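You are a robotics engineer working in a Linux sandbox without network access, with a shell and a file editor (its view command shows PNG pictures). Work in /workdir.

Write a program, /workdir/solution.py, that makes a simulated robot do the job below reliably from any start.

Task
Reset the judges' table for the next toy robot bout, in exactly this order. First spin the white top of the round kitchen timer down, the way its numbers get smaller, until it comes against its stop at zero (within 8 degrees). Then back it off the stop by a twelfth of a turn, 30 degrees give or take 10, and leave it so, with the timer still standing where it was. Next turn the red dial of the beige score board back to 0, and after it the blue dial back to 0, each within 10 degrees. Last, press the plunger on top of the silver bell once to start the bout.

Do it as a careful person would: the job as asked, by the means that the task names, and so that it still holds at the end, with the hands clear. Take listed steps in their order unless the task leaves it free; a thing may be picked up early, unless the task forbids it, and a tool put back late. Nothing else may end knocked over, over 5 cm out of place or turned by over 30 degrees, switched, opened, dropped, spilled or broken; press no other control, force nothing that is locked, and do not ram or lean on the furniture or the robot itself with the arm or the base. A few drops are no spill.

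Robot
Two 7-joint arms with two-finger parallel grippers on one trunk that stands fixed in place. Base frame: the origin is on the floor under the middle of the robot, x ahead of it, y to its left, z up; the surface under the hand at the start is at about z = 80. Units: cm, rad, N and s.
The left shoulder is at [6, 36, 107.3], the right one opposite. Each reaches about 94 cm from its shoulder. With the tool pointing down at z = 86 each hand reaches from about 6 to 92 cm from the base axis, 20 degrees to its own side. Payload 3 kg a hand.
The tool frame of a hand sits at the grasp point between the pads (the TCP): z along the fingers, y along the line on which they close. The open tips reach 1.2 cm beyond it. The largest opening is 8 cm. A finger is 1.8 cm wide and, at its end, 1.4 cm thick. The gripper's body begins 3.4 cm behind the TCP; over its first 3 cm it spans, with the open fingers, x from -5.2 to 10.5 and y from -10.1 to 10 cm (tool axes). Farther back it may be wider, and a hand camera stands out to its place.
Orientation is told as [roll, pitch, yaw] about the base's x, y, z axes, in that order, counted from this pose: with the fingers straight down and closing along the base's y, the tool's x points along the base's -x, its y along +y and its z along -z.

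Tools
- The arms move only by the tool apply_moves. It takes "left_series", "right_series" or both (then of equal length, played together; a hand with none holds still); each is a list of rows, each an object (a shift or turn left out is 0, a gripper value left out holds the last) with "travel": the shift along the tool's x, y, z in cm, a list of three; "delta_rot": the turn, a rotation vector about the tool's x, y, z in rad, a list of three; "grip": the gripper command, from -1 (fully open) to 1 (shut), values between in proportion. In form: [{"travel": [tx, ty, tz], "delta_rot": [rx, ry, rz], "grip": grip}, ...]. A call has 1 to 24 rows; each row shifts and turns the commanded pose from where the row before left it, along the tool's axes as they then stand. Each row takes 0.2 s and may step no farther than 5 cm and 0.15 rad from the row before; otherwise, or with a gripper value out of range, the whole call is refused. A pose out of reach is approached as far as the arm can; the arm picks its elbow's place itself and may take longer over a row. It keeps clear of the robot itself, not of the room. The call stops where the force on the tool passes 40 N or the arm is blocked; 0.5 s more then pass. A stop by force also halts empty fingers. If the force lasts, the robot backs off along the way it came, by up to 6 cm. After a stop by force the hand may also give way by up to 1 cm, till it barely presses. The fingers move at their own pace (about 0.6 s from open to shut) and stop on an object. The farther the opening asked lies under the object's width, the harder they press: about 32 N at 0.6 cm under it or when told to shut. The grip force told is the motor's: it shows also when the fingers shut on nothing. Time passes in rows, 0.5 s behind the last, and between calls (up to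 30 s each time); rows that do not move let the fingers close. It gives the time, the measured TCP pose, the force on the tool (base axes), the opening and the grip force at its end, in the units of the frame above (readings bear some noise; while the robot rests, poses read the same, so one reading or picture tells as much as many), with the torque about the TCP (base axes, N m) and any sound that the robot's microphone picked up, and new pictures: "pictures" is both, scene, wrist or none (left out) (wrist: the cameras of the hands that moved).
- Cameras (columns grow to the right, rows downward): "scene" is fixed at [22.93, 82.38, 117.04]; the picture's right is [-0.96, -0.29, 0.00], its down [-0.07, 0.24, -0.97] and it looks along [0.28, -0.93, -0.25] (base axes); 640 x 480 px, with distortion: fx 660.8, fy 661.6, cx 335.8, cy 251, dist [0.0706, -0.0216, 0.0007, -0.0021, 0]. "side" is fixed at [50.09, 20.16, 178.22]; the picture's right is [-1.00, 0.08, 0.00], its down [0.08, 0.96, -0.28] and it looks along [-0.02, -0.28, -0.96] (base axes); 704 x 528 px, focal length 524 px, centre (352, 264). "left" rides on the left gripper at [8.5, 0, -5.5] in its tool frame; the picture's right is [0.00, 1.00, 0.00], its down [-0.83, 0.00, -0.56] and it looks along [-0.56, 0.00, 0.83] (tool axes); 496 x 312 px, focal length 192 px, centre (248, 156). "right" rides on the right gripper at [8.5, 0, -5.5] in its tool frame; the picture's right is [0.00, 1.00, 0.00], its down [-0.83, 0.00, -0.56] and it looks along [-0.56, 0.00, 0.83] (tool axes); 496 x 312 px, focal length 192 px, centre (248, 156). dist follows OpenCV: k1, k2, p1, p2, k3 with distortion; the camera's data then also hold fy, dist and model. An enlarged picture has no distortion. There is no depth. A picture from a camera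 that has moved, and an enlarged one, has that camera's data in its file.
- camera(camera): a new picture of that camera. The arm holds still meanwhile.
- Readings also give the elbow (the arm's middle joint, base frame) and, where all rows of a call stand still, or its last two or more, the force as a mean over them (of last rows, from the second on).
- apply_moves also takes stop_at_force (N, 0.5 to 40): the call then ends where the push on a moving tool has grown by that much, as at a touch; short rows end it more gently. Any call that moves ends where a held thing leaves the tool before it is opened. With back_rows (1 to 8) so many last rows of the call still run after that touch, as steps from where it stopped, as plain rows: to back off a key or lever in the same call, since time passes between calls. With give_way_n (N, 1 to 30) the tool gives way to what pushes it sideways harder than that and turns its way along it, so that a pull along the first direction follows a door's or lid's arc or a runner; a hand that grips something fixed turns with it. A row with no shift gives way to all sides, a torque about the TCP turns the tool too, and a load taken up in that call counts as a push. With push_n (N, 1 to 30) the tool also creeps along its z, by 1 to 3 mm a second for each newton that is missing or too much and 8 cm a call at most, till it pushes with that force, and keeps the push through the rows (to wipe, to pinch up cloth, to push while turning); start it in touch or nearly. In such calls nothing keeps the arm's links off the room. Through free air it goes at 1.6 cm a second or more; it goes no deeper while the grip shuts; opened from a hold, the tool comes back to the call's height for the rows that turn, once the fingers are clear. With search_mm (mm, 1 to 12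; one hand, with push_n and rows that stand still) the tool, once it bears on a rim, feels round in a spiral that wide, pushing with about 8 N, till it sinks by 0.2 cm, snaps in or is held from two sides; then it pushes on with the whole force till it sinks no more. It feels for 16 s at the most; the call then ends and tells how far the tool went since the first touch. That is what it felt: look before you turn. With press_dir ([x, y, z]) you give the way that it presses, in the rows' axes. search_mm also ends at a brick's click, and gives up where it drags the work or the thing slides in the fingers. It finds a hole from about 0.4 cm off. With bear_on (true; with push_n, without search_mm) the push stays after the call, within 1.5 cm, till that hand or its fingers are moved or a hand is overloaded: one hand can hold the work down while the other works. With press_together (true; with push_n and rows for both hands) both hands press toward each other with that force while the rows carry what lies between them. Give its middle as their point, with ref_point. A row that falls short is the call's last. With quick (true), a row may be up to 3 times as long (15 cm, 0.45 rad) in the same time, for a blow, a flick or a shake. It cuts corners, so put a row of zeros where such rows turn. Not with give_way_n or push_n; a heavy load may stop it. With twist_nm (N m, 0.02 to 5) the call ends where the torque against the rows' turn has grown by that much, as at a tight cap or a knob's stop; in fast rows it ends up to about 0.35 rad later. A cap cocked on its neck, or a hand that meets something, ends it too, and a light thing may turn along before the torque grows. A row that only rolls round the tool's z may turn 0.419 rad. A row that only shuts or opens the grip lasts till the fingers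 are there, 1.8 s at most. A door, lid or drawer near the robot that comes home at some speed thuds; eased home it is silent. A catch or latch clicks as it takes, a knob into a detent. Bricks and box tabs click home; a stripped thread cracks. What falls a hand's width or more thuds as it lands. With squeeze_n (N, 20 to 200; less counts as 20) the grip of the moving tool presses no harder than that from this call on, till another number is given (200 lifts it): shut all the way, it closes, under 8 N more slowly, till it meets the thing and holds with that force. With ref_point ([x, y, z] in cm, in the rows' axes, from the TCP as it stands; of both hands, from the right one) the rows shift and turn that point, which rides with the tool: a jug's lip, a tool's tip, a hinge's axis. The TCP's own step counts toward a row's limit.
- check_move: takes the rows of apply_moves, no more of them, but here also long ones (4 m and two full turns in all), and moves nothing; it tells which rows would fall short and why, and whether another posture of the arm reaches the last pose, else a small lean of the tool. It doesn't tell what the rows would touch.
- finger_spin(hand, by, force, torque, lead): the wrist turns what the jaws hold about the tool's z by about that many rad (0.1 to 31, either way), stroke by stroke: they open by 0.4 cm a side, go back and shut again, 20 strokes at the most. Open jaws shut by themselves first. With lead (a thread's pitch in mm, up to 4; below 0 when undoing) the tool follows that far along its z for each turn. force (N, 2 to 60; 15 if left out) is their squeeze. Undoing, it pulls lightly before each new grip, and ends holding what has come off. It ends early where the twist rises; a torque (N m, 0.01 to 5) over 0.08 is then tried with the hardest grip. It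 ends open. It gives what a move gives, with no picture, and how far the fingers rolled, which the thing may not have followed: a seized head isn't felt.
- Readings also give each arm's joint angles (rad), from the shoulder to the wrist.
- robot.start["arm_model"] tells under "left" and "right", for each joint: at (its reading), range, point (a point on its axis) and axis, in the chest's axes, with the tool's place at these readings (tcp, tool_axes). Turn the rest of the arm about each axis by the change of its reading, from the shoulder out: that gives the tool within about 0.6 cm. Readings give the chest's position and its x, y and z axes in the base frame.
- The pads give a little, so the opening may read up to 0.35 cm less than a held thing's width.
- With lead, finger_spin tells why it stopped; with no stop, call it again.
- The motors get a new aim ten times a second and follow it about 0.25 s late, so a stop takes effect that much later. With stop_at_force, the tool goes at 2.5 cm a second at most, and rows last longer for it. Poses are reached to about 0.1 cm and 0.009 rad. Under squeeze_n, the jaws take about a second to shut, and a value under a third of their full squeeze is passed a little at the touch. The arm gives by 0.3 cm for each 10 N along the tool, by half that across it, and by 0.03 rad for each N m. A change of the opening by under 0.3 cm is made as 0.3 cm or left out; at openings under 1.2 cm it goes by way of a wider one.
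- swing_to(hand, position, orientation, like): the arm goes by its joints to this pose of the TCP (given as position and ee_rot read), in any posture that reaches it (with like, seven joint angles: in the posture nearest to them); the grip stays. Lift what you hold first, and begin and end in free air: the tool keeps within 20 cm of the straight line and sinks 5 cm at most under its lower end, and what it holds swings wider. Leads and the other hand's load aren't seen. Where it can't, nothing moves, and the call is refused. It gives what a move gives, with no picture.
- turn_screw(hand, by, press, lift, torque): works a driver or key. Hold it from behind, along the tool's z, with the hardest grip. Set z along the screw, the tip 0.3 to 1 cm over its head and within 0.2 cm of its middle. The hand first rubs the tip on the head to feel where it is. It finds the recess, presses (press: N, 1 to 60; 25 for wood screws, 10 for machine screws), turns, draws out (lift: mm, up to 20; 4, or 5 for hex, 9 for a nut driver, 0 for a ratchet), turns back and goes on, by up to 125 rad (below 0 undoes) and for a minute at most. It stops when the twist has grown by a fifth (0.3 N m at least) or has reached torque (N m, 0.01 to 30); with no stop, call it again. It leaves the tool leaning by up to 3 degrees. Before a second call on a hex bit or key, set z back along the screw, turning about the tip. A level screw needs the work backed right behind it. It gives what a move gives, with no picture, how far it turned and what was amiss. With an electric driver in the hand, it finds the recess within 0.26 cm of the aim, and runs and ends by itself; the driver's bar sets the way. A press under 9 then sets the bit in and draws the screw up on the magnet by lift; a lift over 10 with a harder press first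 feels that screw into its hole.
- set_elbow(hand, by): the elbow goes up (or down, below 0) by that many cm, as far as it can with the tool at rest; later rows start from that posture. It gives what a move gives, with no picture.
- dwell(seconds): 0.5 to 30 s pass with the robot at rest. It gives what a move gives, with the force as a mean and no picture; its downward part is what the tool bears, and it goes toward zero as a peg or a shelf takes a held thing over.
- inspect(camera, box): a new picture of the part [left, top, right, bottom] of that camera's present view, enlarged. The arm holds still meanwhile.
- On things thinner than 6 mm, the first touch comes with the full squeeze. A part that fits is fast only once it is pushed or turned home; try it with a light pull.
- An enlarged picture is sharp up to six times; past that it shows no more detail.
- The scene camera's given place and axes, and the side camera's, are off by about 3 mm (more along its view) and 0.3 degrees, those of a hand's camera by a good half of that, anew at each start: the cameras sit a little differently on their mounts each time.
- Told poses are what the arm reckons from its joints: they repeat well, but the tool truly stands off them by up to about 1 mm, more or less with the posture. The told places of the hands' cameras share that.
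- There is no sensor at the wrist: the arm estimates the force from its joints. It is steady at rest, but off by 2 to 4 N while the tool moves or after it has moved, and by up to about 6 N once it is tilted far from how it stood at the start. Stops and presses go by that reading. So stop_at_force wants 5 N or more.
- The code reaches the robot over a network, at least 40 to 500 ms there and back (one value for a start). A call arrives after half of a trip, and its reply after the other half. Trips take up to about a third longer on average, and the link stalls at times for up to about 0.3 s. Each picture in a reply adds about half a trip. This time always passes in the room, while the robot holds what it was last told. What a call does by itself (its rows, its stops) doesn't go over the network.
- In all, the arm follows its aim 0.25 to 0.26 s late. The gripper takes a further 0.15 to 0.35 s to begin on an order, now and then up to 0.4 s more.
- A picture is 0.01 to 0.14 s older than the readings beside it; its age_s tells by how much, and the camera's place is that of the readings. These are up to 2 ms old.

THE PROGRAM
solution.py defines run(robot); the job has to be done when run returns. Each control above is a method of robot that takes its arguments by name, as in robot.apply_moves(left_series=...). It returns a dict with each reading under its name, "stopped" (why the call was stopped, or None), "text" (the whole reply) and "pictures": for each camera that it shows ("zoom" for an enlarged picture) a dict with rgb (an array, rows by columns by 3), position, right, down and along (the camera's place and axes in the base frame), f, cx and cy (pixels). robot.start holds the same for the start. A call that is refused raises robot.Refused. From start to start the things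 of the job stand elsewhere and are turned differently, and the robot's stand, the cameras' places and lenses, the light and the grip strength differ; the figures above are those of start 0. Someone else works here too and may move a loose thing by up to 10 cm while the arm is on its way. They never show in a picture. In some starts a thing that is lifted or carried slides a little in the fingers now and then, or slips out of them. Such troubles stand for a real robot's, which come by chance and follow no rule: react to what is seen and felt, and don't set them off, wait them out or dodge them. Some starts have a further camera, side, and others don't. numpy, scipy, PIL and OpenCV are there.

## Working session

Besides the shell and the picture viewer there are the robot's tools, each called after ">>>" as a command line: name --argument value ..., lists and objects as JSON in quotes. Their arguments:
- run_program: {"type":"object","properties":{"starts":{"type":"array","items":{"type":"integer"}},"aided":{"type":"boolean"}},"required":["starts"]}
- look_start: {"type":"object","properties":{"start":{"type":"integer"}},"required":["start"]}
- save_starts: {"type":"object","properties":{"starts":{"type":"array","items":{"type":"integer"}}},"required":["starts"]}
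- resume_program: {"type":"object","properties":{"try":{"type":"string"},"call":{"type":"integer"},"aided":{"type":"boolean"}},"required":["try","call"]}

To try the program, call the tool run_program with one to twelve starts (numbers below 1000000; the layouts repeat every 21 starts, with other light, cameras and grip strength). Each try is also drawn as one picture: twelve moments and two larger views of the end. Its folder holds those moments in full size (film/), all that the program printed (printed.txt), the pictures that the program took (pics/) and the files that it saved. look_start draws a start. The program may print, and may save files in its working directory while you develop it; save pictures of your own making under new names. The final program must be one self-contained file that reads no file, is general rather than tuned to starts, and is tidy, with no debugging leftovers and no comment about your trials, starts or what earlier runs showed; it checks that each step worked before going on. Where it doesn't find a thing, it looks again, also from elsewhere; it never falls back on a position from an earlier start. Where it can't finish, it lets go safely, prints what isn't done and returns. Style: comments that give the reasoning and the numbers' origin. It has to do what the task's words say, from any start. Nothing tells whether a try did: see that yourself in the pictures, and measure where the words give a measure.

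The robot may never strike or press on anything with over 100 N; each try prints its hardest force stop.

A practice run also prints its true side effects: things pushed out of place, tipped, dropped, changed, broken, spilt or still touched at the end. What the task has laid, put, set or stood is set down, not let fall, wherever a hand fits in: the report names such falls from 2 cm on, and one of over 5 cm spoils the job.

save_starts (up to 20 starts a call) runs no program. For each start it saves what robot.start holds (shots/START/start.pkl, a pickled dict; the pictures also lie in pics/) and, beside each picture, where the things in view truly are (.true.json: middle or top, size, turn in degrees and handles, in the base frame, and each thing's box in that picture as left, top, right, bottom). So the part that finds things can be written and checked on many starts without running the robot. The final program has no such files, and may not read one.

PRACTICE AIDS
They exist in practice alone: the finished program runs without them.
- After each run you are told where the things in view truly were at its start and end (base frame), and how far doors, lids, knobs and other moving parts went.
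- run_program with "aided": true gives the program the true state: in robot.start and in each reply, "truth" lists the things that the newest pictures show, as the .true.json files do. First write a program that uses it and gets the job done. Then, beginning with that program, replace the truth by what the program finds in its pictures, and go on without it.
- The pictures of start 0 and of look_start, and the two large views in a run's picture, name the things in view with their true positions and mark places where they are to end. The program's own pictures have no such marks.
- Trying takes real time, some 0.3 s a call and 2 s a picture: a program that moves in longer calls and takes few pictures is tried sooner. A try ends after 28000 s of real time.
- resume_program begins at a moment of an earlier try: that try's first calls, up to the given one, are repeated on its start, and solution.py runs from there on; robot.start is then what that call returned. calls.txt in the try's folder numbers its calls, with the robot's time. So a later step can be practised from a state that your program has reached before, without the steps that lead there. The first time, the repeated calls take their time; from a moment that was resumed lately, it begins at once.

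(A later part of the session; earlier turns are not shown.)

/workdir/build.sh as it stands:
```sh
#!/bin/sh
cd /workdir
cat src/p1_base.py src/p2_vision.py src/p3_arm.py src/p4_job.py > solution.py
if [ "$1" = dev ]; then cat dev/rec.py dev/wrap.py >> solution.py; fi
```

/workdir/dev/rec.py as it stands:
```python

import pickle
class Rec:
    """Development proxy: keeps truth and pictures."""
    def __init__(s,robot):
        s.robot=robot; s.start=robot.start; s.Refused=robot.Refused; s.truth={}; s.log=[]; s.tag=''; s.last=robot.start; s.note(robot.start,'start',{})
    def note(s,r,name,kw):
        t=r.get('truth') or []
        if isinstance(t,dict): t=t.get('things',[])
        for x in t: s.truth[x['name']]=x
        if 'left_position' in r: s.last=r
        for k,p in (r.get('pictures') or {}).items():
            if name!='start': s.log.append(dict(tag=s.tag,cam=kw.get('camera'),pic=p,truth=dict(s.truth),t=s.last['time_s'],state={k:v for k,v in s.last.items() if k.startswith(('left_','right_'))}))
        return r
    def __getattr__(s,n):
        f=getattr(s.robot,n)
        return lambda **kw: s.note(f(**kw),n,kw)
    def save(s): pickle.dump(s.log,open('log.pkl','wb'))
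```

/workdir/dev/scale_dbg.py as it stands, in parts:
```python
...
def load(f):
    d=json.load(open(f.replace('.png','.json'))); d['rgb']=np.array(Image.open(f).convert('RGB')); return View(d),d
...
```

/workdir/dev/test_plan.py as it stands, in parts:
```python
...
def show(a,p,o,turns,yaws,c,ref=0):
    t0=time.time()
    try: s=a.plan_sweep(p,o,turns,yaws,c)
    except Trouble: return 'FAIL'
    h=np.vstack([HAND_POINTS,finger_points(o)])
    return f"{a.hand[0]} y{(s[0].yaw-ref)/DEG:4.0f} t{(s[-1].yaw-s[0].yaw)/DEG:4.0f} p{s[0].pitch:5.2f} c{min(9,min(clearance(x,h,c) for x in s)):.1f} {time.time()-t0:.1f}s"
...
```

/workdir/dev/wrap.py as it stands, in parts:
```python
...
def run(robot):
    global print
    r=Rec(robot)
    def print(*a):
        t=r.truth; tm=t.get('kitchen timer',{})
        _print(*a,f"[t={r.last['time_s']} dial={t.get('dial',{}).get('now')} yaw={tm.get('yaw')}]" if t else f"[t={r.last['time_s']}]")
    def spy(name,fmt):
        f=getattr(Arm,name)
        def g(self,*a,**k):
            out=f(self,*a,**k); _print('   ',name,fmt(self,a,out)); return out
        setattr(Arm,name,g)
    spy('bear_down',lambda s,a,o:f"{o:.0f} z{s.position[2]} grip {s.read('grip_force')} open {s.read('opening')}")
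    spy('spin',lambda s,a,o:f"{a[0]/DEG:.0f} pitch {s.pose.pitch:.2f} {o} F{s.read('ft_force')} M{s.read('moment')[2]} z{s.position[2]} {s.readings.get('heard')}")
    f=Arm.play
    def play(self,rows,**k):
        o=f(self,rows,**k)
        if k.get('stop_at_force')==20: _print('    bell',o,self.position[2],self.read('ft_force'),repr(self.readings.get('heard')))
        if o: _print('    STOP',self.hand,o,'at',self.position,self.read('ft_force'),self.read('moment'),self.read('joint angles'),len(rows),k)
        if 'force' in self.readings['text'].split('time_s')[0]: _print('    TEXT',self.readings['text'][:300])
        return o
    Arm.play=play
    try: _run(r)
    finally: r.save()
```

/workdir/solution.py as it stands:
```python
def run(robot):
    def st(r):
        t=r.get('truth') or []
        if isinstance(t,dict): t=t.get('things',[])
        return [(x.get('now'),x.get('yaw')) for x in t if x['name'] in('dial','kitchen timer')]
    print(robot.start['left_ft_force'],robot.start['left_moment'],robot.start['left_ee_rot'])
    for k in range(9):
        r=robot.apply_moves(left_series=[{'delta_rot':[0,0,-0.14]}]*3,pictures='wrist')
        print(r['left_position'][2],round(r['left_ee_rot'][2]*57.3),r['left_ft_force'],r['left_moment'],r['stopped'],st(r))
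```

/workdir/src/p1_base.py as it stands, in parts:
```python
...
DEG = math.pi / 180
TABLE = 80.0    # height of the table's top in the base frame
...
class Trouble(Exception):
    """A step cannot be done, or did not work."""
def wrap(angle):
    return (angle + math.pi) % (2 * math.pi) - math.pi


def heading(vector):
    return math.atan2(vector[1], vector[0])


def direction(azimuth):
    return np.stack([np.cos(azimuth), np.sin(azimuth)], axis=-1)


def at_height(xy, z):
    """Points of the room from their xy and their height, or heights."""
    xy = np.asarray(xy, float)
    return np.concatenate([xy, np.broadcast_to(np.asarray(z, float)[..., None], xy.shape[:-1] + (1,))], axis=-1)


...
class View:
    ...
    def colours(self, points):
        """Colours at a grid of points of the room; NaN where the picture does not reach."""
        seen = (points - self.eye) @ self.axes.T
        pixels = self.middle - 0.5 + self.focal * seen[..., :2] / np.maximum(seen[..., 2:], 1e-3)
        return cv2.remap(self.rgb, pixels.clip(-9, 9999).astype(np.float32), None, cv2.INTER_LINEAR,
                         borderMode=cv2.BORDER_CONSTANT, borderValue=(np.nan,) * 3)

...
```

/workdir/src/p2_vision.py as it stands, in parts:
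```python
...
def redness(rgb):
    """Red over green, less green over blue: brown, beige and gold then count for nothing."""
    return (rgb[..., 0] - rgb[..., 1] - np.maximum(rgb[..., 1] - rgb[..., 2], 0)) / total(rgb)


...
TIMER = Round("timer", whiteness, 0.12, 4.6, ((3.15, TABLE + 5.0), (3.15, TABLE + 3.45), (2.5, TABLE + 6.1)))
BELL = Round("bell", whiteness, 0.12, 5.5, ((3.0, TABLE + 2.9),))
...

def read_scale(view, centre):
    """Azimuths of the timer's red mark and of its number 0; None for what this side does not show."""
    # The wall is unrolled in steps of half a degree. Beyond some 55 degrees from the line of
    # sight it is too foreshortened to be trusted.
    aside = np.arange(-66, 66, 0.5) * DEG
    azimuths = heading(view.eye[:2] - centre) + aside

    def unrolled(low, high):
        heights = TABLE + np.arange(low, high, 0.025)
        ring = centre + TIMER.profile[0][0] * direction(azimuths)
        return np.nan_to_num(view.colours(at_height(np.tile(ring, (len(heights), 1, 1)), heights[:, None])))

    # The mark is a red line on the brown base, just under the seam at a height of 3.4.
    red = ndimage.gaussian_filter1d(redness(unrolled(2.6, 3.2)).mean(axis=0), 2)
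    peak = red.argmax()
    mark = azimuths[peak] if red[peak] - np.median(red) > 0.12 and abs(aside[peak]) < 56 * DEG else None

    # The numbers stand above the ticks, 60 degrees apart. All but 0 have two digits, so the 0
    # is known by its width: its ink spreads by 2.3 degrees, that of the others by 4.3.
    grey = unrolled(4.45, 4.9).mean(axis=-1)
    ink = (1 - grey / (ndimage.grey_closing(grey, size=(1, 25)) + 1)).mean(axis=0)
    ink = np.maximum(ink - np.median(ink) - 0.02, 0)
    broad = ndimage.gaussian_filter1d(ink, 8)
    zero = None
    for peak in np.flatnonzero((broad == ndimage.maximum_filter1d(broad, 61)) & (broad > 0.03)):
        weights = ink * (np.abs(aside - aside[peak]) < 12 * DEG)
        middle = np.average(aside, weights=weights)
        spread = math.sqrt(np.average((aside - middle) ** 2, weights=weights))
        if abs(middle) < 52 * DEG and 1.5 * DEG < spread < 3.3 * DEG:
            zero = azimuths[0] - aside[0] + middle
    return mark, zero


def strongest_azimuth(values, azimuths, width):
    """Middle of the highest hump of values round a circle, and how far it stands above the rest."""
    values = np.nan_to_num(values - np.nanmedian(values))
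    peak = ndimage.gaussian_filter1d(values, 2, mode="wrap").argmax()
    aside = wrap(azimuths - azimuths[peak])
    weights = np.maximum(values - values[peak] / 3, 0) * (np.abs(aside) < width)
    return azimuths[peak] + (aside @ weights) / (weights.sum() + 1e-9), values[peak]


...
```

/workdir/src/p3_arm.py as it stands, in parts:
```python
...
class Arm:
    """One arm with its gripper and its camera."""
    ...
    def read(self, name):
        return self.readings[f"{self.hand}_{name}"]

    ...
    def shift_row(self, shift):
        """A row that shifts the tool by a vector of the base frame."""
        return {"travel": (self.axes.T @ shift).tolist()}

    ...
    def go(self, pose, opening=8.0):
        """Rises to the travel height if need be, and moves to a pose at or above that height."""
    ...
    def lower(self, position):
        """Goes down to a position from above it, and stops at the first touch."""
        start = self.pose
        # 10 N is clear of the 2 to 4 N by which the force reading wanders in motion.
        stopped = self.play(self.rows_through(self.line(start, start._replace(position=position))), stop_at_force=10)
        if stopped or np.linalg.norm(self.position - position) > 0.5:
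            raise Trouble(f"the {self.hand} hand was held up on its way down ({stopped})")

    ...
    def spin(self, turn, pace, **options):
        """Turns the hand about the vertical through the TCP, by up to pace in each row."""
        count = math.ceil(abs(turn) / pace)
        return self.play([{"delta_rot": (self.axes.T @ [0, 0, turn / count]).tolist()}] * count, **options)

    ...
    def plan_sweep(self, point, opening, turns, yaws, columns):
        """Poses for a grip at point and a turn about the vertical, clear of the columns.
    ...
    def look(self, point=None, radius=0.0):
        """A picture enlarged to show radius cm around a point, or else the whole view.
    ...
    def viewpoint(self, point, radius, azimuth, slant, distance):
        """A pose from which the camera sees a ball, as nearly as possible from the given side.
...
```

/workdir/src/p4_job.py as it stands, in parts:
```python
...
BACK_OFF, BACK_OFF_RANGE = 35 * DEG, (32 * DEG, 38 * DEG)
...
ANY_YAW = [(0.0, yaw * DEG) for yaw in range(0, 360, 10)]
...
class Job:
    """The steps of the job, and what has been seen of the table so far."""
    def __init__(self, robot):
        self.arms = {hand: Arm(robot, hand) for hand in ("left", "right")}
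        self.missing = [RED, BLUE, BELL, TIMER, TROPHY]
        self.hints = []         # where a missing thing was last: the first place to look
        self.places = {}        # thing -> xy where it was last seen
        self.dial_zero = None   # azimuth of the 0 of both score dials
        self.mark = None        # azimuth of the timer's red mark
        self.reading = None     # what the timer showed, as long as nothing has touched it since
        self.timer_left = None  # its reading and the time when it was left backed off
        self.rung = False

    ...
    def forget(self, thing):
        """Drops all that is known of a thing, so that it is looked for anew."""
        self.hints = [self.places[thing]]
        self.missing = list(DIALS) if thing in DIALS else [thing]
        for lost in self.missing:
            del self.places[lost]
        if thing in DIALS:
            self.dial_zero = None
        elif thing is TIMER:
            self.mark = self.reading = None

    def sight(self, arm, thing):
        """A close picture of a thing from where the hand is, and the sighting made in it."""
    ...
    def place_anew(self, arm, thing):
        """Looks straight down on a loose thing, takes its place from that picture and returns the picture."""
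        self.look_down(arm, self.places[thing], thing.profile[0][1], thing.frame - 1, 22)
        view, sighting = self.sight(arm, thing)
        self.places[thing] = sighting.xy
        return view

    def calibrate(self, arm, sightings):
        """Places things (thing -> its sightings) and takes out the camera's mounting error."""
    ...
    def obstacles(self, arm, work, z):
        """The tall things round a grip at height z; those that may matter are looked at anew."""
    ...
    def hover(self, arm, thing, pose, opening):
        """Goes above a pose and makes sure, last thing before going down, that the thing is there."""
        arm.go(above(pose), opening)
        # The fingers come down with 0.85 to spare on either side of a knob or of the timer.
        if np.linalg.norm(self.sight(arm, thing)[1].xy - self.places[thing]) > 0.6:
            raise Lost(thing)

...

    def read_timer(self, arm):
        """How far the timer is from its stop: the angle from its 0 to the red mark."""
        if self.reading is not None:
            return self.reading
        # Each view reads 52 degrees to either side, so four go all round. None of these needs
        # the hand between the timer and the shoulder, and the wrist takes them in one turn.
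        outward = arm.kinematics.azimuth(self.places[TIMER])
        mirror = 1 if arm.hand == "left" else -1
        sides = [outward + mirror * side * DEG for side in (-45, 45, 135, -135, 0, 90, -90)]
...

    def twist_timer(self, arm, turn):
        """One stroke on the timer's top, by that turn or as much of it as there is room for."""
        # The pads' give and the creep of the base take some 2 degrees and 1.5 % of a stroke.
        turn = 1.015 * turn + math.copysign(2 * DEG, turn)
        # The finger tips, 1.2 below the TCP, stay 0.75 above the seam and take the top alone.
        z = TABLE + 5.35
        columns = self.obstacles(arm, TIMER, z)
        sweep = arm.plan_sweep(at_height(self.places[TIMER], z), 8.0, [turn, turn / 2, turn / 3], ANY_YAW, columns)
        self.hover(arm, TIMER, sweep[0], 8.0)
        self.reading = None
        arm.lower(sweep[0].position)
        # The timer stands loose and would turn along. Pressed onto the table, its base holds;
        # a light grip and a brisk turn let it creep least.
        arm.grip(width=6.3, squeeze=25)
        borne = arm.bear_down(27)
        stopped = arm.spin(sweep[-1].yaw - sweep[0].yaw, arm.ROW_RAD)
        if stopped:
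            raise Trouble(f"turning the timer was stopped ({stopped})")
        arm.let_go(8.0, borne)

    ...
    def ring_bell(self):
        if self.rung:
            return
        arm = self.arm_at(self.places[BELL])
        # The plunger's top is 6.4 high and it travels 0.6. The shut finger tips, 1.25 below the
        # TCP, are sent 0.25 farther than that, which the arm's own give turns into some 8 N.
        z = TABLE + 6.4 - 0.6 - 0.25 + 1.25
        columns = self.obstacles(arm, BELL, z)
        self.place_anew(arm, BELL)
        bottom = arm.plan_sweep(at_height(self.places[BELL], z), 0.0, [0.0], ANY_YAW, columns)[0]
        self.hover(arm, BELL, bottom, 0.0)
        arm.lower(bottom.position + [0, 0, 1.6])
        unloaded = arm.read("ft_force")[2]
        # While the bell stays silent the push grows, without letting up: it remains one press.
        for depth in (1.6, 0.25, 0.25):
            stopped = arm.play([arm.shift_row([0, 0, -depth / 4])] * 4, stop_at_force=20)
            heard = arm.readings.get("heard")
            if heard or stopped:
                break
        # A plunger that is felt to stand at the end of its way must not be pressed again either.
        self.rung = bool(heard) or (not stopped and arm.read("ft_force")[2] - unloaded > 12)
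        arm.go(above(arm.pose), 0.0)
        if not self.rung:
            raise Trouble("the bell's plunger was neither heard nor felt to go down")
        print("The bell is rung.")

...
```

```bash
cd /workdir && cp -r src dev/src_v1 && python - <<'EOF'
import re
p='src/p2_vision.py'; s=open(p).read()
old=s[s.index('def read_scale'):s.index('def strongest_azimuth')]
new='''def read_scale(view, centre):
    """Azimuths of the timer's red mark and of its number 0; None for what this side does not show."""
    # The wall is unrolled in steps of half a degree. Beyond some 55 degrees from the line of
    # sight it is too foreshortened to be trusted.
    side = heading(view.eye[:2] - centre)
    aside = np.arange(-66, 66, 0.5) * DEG

    def unrolled(low, high):
        heights = TABLE + np.arange(low, high, 0.025)
        ring = centre + TIMER.profile[0][0] * direction(side + aside)
        return view.colours(at_height(np.tile(ring, (len(heights), 1, 1)), heights[:, None]))

    # The mark is a red line on the brown base, just under the seam at a height of 3.4.
    red = ndimage.gaussian_filter1d(redness(np.nan_to_num(unrolled(2.6, 3.2))).mean(axis=0), 2)
    peak = red.argmax()
    mark = side + aside[peak] if red[peak] - np.median(red) > 0.12 and abs(aside[peak]) < 56 * DEG else None

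    # The numbers stand above the ticks, 60 degrees apart. All but 0 have two digits, so the 0
    # is known by its width: its ink spreads by 2.3 degrees, that of the others by 4.3.
    grey = unrolled(4.45, 4.9).mean(axis=-1)
    in_picture = np.isfinite(grey).all(axis=0)
    grey = np.nan_to_num(grey)
    ink = (1 - grey / (ndimage.grey_closing(grey, size=(1, 25)) + 1)).mean(axis=0) * in_picture
    ink = np.maximum(ink - np.median(ink) - 0.02, 0)
    broad = ndimage.gaussian_filter1d(ink, 8)
    zeros = []
    for peak in np.flatnonzero((broad == ndimage.maximum_filter1d(broad, 61)) & (broad > 0.03)):
        window = np.abs(aside - aside[peak]) < 12 * DEG
        middle = np.average(aside, weights=ink * window)
        spread = math.sqrt(np.average((aside - middle) ** 2, weights=ink * window))
        if in_picture[window].all() and abs(middle) < 52 * DEG and 1.5 * DEG < spread < 3.3 * DEG:
            zeros.append(middle)
    return mark, side + min(zeros, key=abs) if zeros else None


def confirmed(azimuths):
    """The latest of these azimuths that an earlier one bears out, or None."""
    for count in range(len(azimuths) - 1, 0, -1):
        # A quarter of the way from one number to the next.
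        if any(abs(wrap(azimuths[count] - earlier)) < 15 * DEG for earlier in azimuths[:count]):
            return azimuths[count]
    return None


'''
s=s.replace(old,new); open(p,'w').write(s)

p='src/p4_job.py'; s=open(p).read()
old=s[s.index('    def read_timer'):s.index('    def twist_timer')]
new='''    def look_at_scale(self, arm, side):
        """Looks at the timer's wall from one side; returns the sighting and what read_scale finds."""
        arm.go(arm.viewpoint(at_height(self.places[TIMER], TABLE + 4.5), 4, side, 45 * DEG, 23))
        sighting = self.sight(arm, TIMER)[1]
        centre = self.places[TIMER] = sighting.xy
        # In a picture of the whole timer its white outshines the thin digits: enlarge the wall alone.
        front = centre + TIMER.profile[0][0] * direction(heading(sighting.eye[:2] - centre))
        return sighting, read_scale(arm.look(at_height(front, TABLE + 4.5), 3.0), centre)

    def read_timer(self, arm):
        """How far the timer is from its stop: the angle from its 0 to the red mark."""
        if self.reading is not None:
            return self.reading
        # Each view reads 52 degrees to either side, so the first four go all round. None needs
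        # the hand between the timer and the shoulder, and the wrist takes them in one turn.
        outward = arm.kinematics.azimuth(self.places[TIMER])
        mirror = 1 if arm.hand == "left" else -1
        sides = [outward + mirror * side * DEG for side in (-45, 45, 135, -135, 0, 90, -90)]
        # Half a number can pass for the 0, so the mark and the 0 each have to be found twice in
        # one place. After a stroke, the place where they ought to be stands for the first time.
        # The first reading takes three views at least, to calibrate the camera as well.
        findings, least_views = ([], []), 3
        if self.mark is not None:
            findings, least_views = ([self.mark], [self.zero]), 1
            sides[:0] = self.zero + BACK_OFF / 2, self.mark
        mark, zero, sightings = None, None, []
        while mark is None or zero is None or len(sightings) < least_views:
            if not sides or len(sightings) > 15:
                raise Trouble("the timer's scale cannot be read")
            side = sides.pop(0)
            sighting, found = self.look_at_scale(arm, side)
            sightings.append(sighting)
            for azimuth, azimuths in zip(found, findings):
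                if azimuth is not None:
                    azimuths.append(azimuth)
                    if confirmed(azimuths) is None:
                        # The second look is from a little beyond it, so that it differs from the first.
                        beyond = azimuth + math.copysign(15 * DEG, wrap(azimuth - side))
                        sides.insert(max(least_views - len(sightings), 0), beyond)
            mark, zero = map(confirmed, findings)
        if least_views > 1:
            self.calibrate(arm, {TIMER: sightings})
        # The top turns through 355 degrees; what is left of the circle is a 0 read slightly low.
        reading = (mark - zero) % (2 * math.pi)
        self.mark, self.zero, self.reading = mark, zero, reading if reading < 356 * DEG else 0.0
        print(f"The timer shows {self.reading / DEG:.1f} degrees.")
        return self.reading

'''
s=s.replace(old,new)
s=s.replace('''        stopped = arm.spin(sweep[-1].yaw - sweep[0].yaw, arm.ROW_RAD)
        if stopped:
            raise Trouble(f"turning the timer was stopped ({stopped})")
''','''        turn = sweep[-1].yaw - sweep[0].yaw
        stopped = arm.spin(turn, arm.ROW_RAD)
        if stopped:
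            raise Trouble(f"turning the timer was stopped ({stopped})")
        self.zero += turn
''')
s=s.replace('''        self.mark = None        # azimuth of the timer's red mark
''','''        self.mark = None        # azimuth of the timer's red mark
        self.zero = None        # and of the 0 on its top
''')
s=s.replace("self.mark = self.reading = None","self.mark = self.zero = self.reading = None")
old=s[s.index("        # The plunger's top is 6.4"):s.index("            heard = arm.readings")]
new='''        # The plunger's top is 6.4 high and it travels 0.6. The shut finger tips, 1.2 below the
        # TCP, are sent 0.1 farther than that, which the arm's own give turns into some 3 N.
        z = TABLE + 6.4 - 0.6 - 0.1 + 1.2
        columns = self.obstacles(arm, BELL, z)
        self.place_anew(arm, BELL)
        bottom = arm.plan_sweep(at_height(self.places[BELL], z), 0.0, [0.0], ANY_YAW, columns)[0]
        self.hover(arm, BELL, bottom, 0.0)
        arm.lower(bottom.position + [0, 0, 1.2])
        unloaded = arm.read("ft_force")[2]
        # The plunger ends on a hard stop, so it is pushed by only 0.1 a row. While the bell stays
        # silent the push grows, without letting up: it remains one press.
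        for rows in (12, 3, 3):
            stopped = arm.play([arm.shift_row([0, 0, -0.1])] * rows, stop_at_force=20)
'''
s=s.replace(old,new)
open(p,'w').write(s)
p='dev/wrap.py'; s=open(p).read()
s=s.replace("    f=Arm.play\n","""    g0=Job.look_at_scale
    def las(self,arm,side):
        o=g0(self,arm,side); d=lambda a:None if a is None else round(wrap(a)/DEG,1)
        _print('    scale side',d(side),d(heading(o[0].eye[:2]-o[0].xy)),'mark',d(o[1][0]),'zero',d(o[1][1]),'t',r.last['time_s'],'pic',len(r.log)); return o
    Job.look_at_scale=las
    f=Arm.play
""")
open(p,'w').write(s)
EOF
./build.sh dev && python -c "import ast;ast.parse(open('solution.py').read())"
```

```text
(no output)
```

>>> run_program --starts '[847,529,953]' --aided true

```text
start 847: the program ran to its end; ended at 181 s after 104 calls; force stops 0; side effects: none; picture: runs/027_start847/film.png
truly, at the start (base frame, cm): dial middle [42.7, 26.5, 84.8], turned to 119.3 degrees (shut 0.0, open 355.0); red score dial middle [66.8, -16.3, 81.7], turned to 80.0 degrees (shut 0.0, open 200.0); blue score dial middle [65.9, -25.3, 81.7], turned to 40.0 degrees (shut 0.0, open 200.0); bell plunger middle [48.1, -11.9, 86.1], slid to -0.0 (shut 0.0, open 0.6); trophy cup middle [66.7, 6.8, 85.3], turned -105.0 degrees; blue armour brick middle [69.2, 29.0, 84.2], turned 5.0 degrees; kitchen timer middle [42.7, 26.5, 81.7], turned 37.0 degrees; white flipper toy robot rear wheels middle [69.6, 29.0, 81.1], turned to -0.0 degrees (shut 0.0, open 360.0); bout bell middle [48.1, -11.9, 82.6], turned -95.0 degrees; white flipper toy robot middle [73.2, 29.3, 81.9], turned 5.0 degrees; grey scoop of the white robot middle [74.9, 29.5, 82.4], turned to -0.0 degrees (shut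 0.0, open 70.0); index card middle [80.9, -21.7, 80.0], turned -92.0 degrees
truly, at the end (base frame, cm): dial middle [42.7, 26.7, 84.8], turned to 27.7 degrees (shut 0.0, open 355.0); red score dial middle [66.5, -16.2, 81.7], turned to 0.1 degrees (shut 0.0, open 200.0); blue score dial middle [65.8, -25.3, 81.7], turned to -0.0 degrees (shut 0.0, open 200.0); bell plunger middle [48.1, -11.9, 86.1], slid to -0.0 (shut 0.0, open 0.6); kitchen timer middle [42.7, 26.7, 81.7], turned 43.0 degrees; blue armour brick middle [69.2, 29.0, 84.2], turned 5.0 degrees; white flipper toy robot rear wheels middle [69.6, 29.0, 81.1], turned to -0.0 degrees (shut 0.0, open 360.0); white flipper toy robot middle [73.2, 29.3, 81.9], turned 5.0 degrees; grey scoop of the white robot middle [74.9, 29.5, 82.4], turned to -0.0 degrees (shut 0.0, open 70.0); blue armour brick middle [75.1, 65.8, 84.2], turned 20.0 degrees; bout bell middle [48.1, -11.9, 82.6], turned -95.0 degrees; green flipper toy robot rear wheels middle [75.4, 66.0, 81.1], turned to -0.0 degrees (shut 0.0, open 360.0)
truly, parts that move: dial turns from 0 (shut) to 355 (open) degrees: 119.3 at the start, -0 to 119.3 on the way, 27.7 at the end; red score dial turns from 0 (shut) to 200 (open) degrees: 80 at the start, 0.1 to 80 on the way, 0.1 at the end; blue score dial turns from 0 (shut) to 200 (open) degrees: 40 at the start, -0 to 40 on the way, -0 at the end; bell plunger slides from 0 (shut) to 6 (open) mm: -0 at the start, -0 to 5.3 on the way, -0 at the end; white flipper toy robot rear wheels turns from 0 (shut) to 360 (open) degrees: -0 at the start, -0 to -0 on the way, -0 at the end; grey scoop of the white robot turns from 0 (shut) to 70 (open) degrees: -0 at the start, -0 to -0 on the way, -0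 at the end; green flipper toy robot rear wheels turns from 0 (shut) to 360 (open) degrees: -0 at the start, -0 to -0 on the way, -0 at the end; white flipper toy robot front wheels turns from 0 (shut) to 360 (open) degrees: -0 at the start, -0 to -0 on the way, -0 at the end
    scale side -59.4 -59.0 mark -52.5 zero None t 39.2 pic 17
    scale side 30.6 31.4 mark None zero None t 42.3 pic 19
    scale side 120.6 121.8 mark None zero None t 47.6 pic 21
    scale side -37.5 -36.4 mark -52.4 zero None t 54.6 pic 23
    scale side -149.4 -149.8 mark None zero -165.4 t 60.1 pic 25
    scale side 179.6 -179.8 mark None zero -165.8 t 62.6 pic 27
The timer shows 113.4 degrees. [t=62.6 dial=113.0 yaw=37.0]
    bear_down 24 z85.31 grip 22.9 open 6.12
    spin 120 pitch -0.00 None F[-3.4, 1.3, 18.4] M-0.14 z85.09 None
    scale side -28.1 -27.9 mark -45.9 zero -45.9 t 90.7 pic 30
The timer shows 0.0 degrees. [t=90.7 dial=0.0 yaw=44.0]
    bear_down 28 z85.24 grip 22.8 open 6.09
    spin -38 pitch 0.00 None F[-4.1, 3.2, 17.8] M0.17 z85.19 None
    scale side -65.9 -65.3 mark -46.7 zero -81.8 t 108.4 pic 33
The timer shows 35.1 degrees. [t=108.4 dial=34.9 yaw=43.0]
The red dial is 79.7 degrees from 0. [t=126.3 dial=33.1 yaw=43.0]
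    spin 80 pitch 0.00 None F[1.0, -5.1, 3.4] M-0.03 z82.79 click, click
The red dial is -0.2 degrees from 0. [t=143.8 dial=31.4 yaw=43.0]
The blue dial is 40.5 degrees from 0. [t=148.3 dial=30.9 yaw=43.0]
    spin 41 pitch 0.00 None F[1.5, -3.1, 1.2] M-0.21 z82.78 click
The blue dial is 0.1 degrees from 0. [t=165.5 dial=29.2 yaw=43.0]
    bell None 87.04 [-2.2, -1.0, 5.9] 'click'
The bell is rung. [t=177.6 dial=28.0 yaw=43.0]
The table is reset; by now the timer is at about 28 degrees. [t=180.4 dial=27.7 yaw=43.0]

start 529: the program ran to its end; ended at 200 s after 108 calls; force stops 0; side effects: none; picture: runs/027_start529/film.png
truly, at the start (base frame, cm): dial middle [45.7, 9.9, 84.8], turned to 119.3 degrees (shut 0.0, open 355.0); red score dial middle [63.2, -6.7, 81.7], turned to 80.0 degrees (shut 0.0, open 200.0); blue score dial middle [63.9, -15.7, 81.7], turned to 40.0 degrees (shut 0.0, open 200.0); bell plunger middle [44.0, -5.4, 86.1], slid to -0.0 (shut 0.0, open 0.6); trophy cup middle [59.2, 17.2, 85.3], turned -95.0 degrees; blue armour brick middle [58.0, 38.3, 84.2], turned 15.0 degrees; grey scoop of the white robot middle [63.6, 39.8, 82.4], turned to -0.0 degrees (shut 0.0, open 70.0); kitchen timer middle [45.7, 9.9, 81.7], turned 51.0 degrees; white flipper toy robot middle [62.0, 39.4, 81.9], turned 15.0 degrees; white flipper toy robot rear wheels middle [58.4, 38.4, 81.1], turned to -0.0 degrees (shut 0.0, open 360.0); white flipper toy robot front wheels middle [62.7, 39.6, 81.1], turned to -0.0 degrees (shut 0.0, open 360.0); rubber stamp middle [90.4, 10.4, 83.8], turned -77.0 degrees; marker pen middle [85.1, 1.5, 80.9], turned -3.0 degrees; bout bell middle [44.0, -5.4, 82.6], turned -85.0 degrees; sponge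 middle [75.6, 43.3, 81.6]; index card middle [78.0, -9.7, 80.0], turned -82.0 degrees
truly, at the end (base frame, cm): dial middle [46.0, 9.8, 84.8], turned to 27.1 degrees (shut 0.0, open 355.0); red score dial middle [63.0, -6.6, 81.7], turned to 0.4 degrees (shut 0.0, open 200.0); blue score dial middle [63.7, -15.7, 81.7], turned to 0.0 degrees (shut 0.0, open 200.0); bell plunger middle [44.0, -5.5, 86.1], slid to -0.0 (shut 0.0, open 0.6); blue armour brick middle [58.0, 38.3, 84.2], turned 15.0 degrees; white flipper toy robot rear wheels middle [58.4, 38.4, 81.1], turned to -0.0 degrees (shut 0.0, open 360.0); white flipper toy robot middle [62.0, 39.4, 81.9], turned 15.0 degrees; grey scoop of the white robot middle [63.6, 39.8, 82.4], turned to -0.0 degrees (shut 0.0, open 70.0); white flipper toy robot front wheels middle [62.7, 39.6, 81.1], turned to -0.0 degrees (shut 0.0, open 360.0); sponge middle [75.6, 43.3, 81.6]; trophy cup middle [59.2, 17.2, 85.3], turned -95.0 degrees
truly, parts that move: dial turns from 0 (shut) to 355 (open) degrees: 119.3 at the start, -0 to 119.3 on the way, 27.1 at the end; red score dial turns from 0 (shut) to 200 (open) degrees: 80 at the start, 0.4 to 80 on the way, 0.4 at the end; blue score dial turns from 0 (shut) to 200 (open) degrees: 40 at the start, -0 to 40 on the way, 0 at the end; bell plunger slides from 0 (shut) to 6 (open) mm: -0 at the start, -0 to 5.9 on the way, -0 at the end; grey scoop of the white robot turns from 0 (shut) to 70 (open) degrees: -0 at the start, -0 to -0 on the way, -0 at the end; white flipper toy robot rear wheels turns from 0 (shut) to 360 (open) degrees: -0 at the start, -0 to -0 on the way, -0 at the end; white flipper toy robot front wheels turns from 0 (shut) to 360 (open) degrees: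 -0 at the start, -0 to -0 on the way, -0 at the end
    scale side -78.5 -79.2 mark -39.7 zero None t 39.6 pic 15
    scale side 11.5 11.8 mark -38.7 zero None t 42.8 pic 17
    scale side 101.5 101.4 mark None zero None t 46.7 pic 19
    scale side -24.7 -25.3 mark -39.3 zero None t 51.4 pic 21
    scale side -168.5 -168.9 mark None zero -153.2 t 59.1 pic 23
    scale side -138.2 -138.3 mark None zero -152.6 t 61.4 pic 25
The timer shows 113.3 degrees. [t=61.4 dial=113.1 yaw=51.0]
    bear_down 23 z85.41 grip 25.9 open 6.1
    spin 120 pitch 0.16 None F[-3.6, 1.9, 23.5] M-0.06 z85.33 None
    scale side -15.1 -14.6 mark -33.2 zero -33.2 t 91.6 pic 29
The timer shows 0.1 degrees. [t=91.6 dial=0.0 yaw=57.0]
    bear_down 22 z85.23 grip 26.1 open 6.13
    spin -37 pitch -0.01 None F[-0.5, 1.2, 23.1] M0.36 z85.22 None
    scale side -53.2 -54.5 mark -34.0 zero -69.0 t 119.9 pic 33
The timer shows 35.0 degrees. [t=119.9 dial=35.0 yaw=56.0]
The red dial is 79.3 degrees from 0. [t=141.1 dial=32.9 yaw=56.0]
    spin 79 pitch 0.01 None F[0.1, -4.1, 2.2] M0.04 z82.74 click, click
The red dial is 0.0 degrees from 0. [t=159.2 dial=31.1 yaw=56.0]
The blue dial is 40.2 degrees from 0. [t=164.1 dial=30.6 yaw=56.0]
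    spin 40 pitch 0.00 None F[0.0, -1.1, -1.1] M0.19 z82.74 click
The blue dial is -0.4 degrees from 0. [t=184.0 dial=28.6 yaw=56.0]
    bell None 87.02 [1.0, -2.0, 3.3] 'click'
The bell is rung. [t=196.3 dial=27.4 yaw=56.0]
The table is reset; by now the timer is at about 27 degrees. [t=199.6 dial=27.1 yaw=56.0]

start 953: the program ran to its end; ended at 219 s after 107 calls; force stops 0; side effects: none; picture: runs/027_start953/film.png
truly, at the start (base frame, cm): dial middle [40.5, 34.4, 84.8], turned to 119.3 degrees (shut 0.0, open 355.0); red score dial middle [69.0, -4.2, 81.7], turned to 80.0 degrees (shut 0.0, open 200.0); blue score dial middle [69.8, -13.2, 81.7], turned to 40.0 degrees (shut 0.0, open 200.0); bell plunger middle [49.8, -3.2, 86.1], slid to -0.0 (shut 0.0, open 0.6); blue armour brick middle [63.1, 40.8, 84.2], turned 16.0 degrees; white flipper toy robot rear wheels middle [63.5, 40.9, 81.1], turned to -0.0 degrees (shut 0.0, open 360.0); kitchen timer middle [40.5, 34.4, 81.7], turned 130.0 degrees; white flipper toy robot middle [67.0, 41.9, 81.9], turned 16.0 degrees; grey scoop of the white robot middle [68.7, 42.3, 82.4], turned to -0.0 degrees (shut 0.0, open 70.0); bout bell middle [49.8, -3.2, 82.6], turned -84.0 degrees; trophy cup middle [70.3, 8.8, 85.3], turned -94.0 degrees; index card middle [83.8, -6.9, 80.0], turned -81.0 degrees; sponge middle [80.6, 46.0, 81.6]
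truly, at the end (base frame, cm): dial middle [40.5, 34.5, 84.8], turned to 26.8 degrees (shut 0.0, open 355.0); red score dial middle [68.8, -4.1, 81.7], turned to 0.4 degrees (shut 0.0, open 200.0); blue score dial middle [69.7, -13.2, 81.7], turned to 0.0 degrees (shut 0.0, open 200.0); bell plunger middle [49.8, -3.3, 86.1], slid to -0.0 (shut 0.0, open 0.6); blue armour brick middle [63.1, 40.8, 84.2], turned 16.0 degrees; kitchen timer middle [40.5, 34.5, 81.7], turned 135.0 degrees; white flipper toy robot rear wheels middle [63.5, 40.9, 81.1], turned to -0.0 degrees (shut 0.0, open 360.0); white flipper toy robot middle [67.0, 41.9, 81.9], turned 16.0 degrees; grey scoop of the white robot middle [68.7, 42.3, 82.4], turned to -0.0 degrees (shut 0.0, open 70.0); sponge middle [80.6, 46.0, 81.6]
truly, parts that move: dial turns from 0 (shut) to 355 (open) degrees: 119.3 at the start, -0 to 119.3 on the way, 26.8 at the end; red score dial turns from 0 (shut) to 200 (open) degrees: 80 at the start, 0.4 to 80 on the way, 0.4 at the end; blue score dial turns from 0 (shut) to 200 (open) degrees: 40 at the start, -0 to 40 on the way, 0 at the end; bell plunger slides from 0 (shut) to 6 (open) mm: -0 at the start, -0 to 6 on the way, -0 at the end; white flipper toy robot rear wheels turns from 0 (shut) to 360 (open) degrees: -0 at the start, -0 to -0 on the way, -0 at the end; grey scoop of the white robot turns from 0 (shut) to 70 (open) degrees: -0 at the start, -0 to -0 on the way, -0 at the end; white flipper toy robot front wheels turns from 0 (shut) to 360 (open) degrees: -0 at the start, -0 to -0 on the way, -0 at the end
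    scale side -47.7 -47.8 mark None zero -73.7 t 47.8 pic 19
    scale side 42.3 41.5 mark 40.0 zero None t 51.8 pic 21
    scale side 132.3 131.7 mark None zero None t 58.0 pic 23
    scale side 25.0 24.7 mark 39.8 zero None t 64.6 pic 25
    scale side -88.7 -89.0 mark None zero -72.6 t 73.3 pic 27
The timer shows 112.3 degrees. [t=73.3 dial=111.8 yaw=130.0]
    bear_down 28 z85.44 grip 24.4 open 6.11
    spin 119 pitch 0.13 None F[-3.9, -0.9, 23.4] M-0.31 z85.23 None
    scale side 64.0 63.9 mark 45.4 zero 45.4 t 104.5 pic 30
The timer shows 0.0 degrees. [t=104.5 dial=0.0 yaw=135.0]
    bear_down 25 z85.45 grip 22.1 open 6.11
    spin -38 pitch -0.14 None F[-6.4, -0.3, 22.4] M0.06 z85.44 None
    scale side 25.4 24.4 mark 44.4 zero 8.6 t 123.5 pic 33
The timer shows 35.7 degrees. [t=123.5 dial=36.3 yaw=135.0]
The red dial is 79.4 degrees from 0. [t=143.1 dial=34.4 yaw=135.0]
    spin 79 pitch 0.00 None F[-3.9, -2.2, 1.7] M0.01 z82.68 click, click
The red dial is 0.2 degrees from 0. [t=164.1 dial=32.3 yaw=135.0]
The blue dial is 40.2 degrees from 0. [t=175.5 dial=31.1 yaw=135.0]
    spin 40 pitch 0.00 None F[-0.7, -0.6, 1.7] M-0.08 z82.71 click
The blue dial is -0.0 degrees from 0. [t=195.5 dial=29.1 yaw=135.0]
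    bell None 87.03 [-0.4, 0.2, 5.5] 'click'
The bell is rung. [t=215.1 dial=27.2 yaw=135.0]
The table is reset; by now the timer is at about 26 degrees. [t=218.6 dial=26.8 yaw=135.0]
```

```bash
cd /workdir && python - <<'EOF'
import pickle,numpy as np
from PIL import Image
ims=[]
for s,ns in ((847,(17,19,21,23,25,27)),(529,(15,17,19,21,23,25)),(953,(19,21,23,25,27,30))):
    L=pickle.load(open(f'runs/027_start{s}/log.pkl','rb'))
    row=[np.array(Image.fromarray(np.asarray(L[n-1]['pic']['rgb']).astype('uint8')).resize((260,260))) for n in ns]
    print([L[n-1]['pic']['rgb'].shape for n in ns])
    ims.append(np.hstack(row))
Image.fromarray(np.vstack(ims)).save('dev/t.png')
EOF
```

```text
[(312, 496, 3), (312, 496, 3), (312, 496, 3), (312, 496, 3), (312, 496, 3), (312, 496, 3)]
[(312, 496, 3), (312, 496, 3), (312, 496, 3), (312, 496, 3), (312, 496, 3), (312, 496, 3)]
[(312, 496, 3), (312, 496, 3), (312, 496, 3), (312, 496, 3), (312, 496, 3), (312, 496, 3)]
```

View /workdir/dev/t.png

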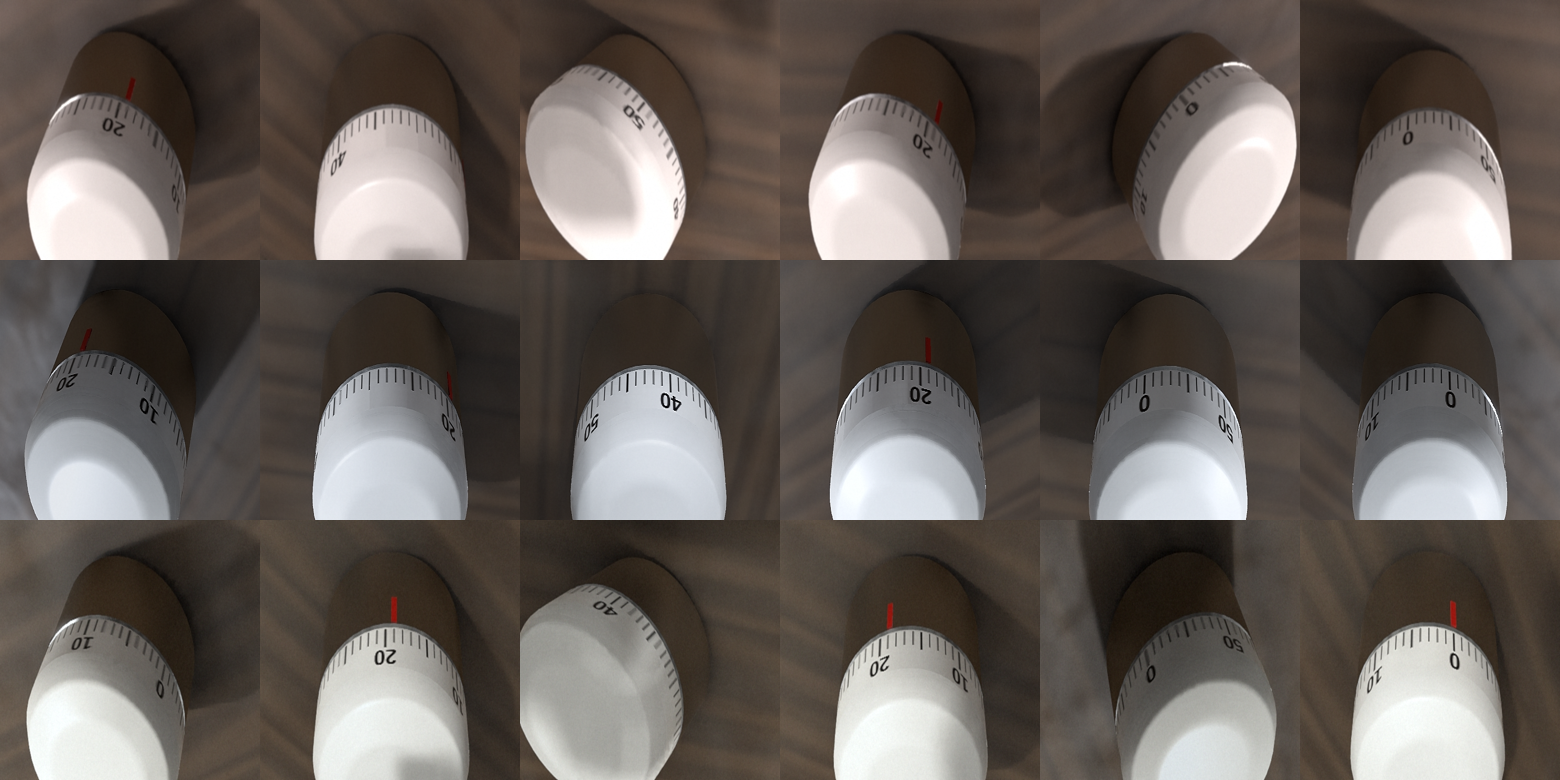

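```bash
cd /workdir && cat dev/faults.py && ./build.sh dev && cat dev/faults.py >> solution.py
```

```text
_run2=run
def run(robot):
    key=round(robot.start['left_position'][0],0), round(robot.start['right_position'][1],0)
    case={(62,-17):'timer8',(58,-30):'timer_after_hover',(51,-22):'bell9+cup',(63,-40):'bell_after_hover',(55,-29):'knob+timer1'}.get((int(key[0]),int(key[1])))
    _print('FAULT CASE',case,key)
    done=set()
    def once(n):
        if n in done: return False
        done.add(n); _print('   >>> inject',n); return True
    ob,hv,lo=Job.obstacles,Job.hover,Arm.lower
    off={}
    def obstacles(self,arm,work,z):
        if case=='timer8' and work is TIMER and once('a'): self.places[TIMER]=self.places[TIMER]+[-3,7.5]
        if case=='timer8' and work is TIMER and self.reading is not None and self.reading<.2 and once('a2'): self.places[TIMER]=self.places[TIMER]+[2,-2]
        if case=='knob+timer1' and work is TIMER and once('b'): self.places[TIMER]=self.places[TIMER]+[.7,-.7]
        if case=='knob+timer1' and work is RED and once('g'): self.places[RED]=self.places[RED]+[3,1]; self.places[BLUE]=self.places[BLUE]+[3,1]
        if case=='bell9+cup' and work is BELL and once('c'): self.places[BELL]=self.places[BELL]+[-4,-8]
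        if case=='bell9+cup' and work is RED and once('d'): self.places[TROPHY]=self.places[TROPHY]+[5,4]
        return ob(self,arm,work,z)
    def hover(self,arm,thing,pose,opening):
        hv(self,arm,thing,pose,opening)
        if case=='timer_after_hover' and thing is TIMER and once('e'): off['d']=arm.axes@np.array([0,2.5,0.]); off['n']=1
        if case=='bell_after_hover' and thing is BELL and once('f'): off['d']=np.array([3.,0,0])
        if 'd' in off: arm.go(above(pose)._replace(position=above(pose).position+off['d']),opening)
    def lower(self,position):
        lo(self,position+off.pop('d',0))
    Job.obstacles,Job.hover,Arm.lower=obstacles,hover,lower
    _run2(robot)
```

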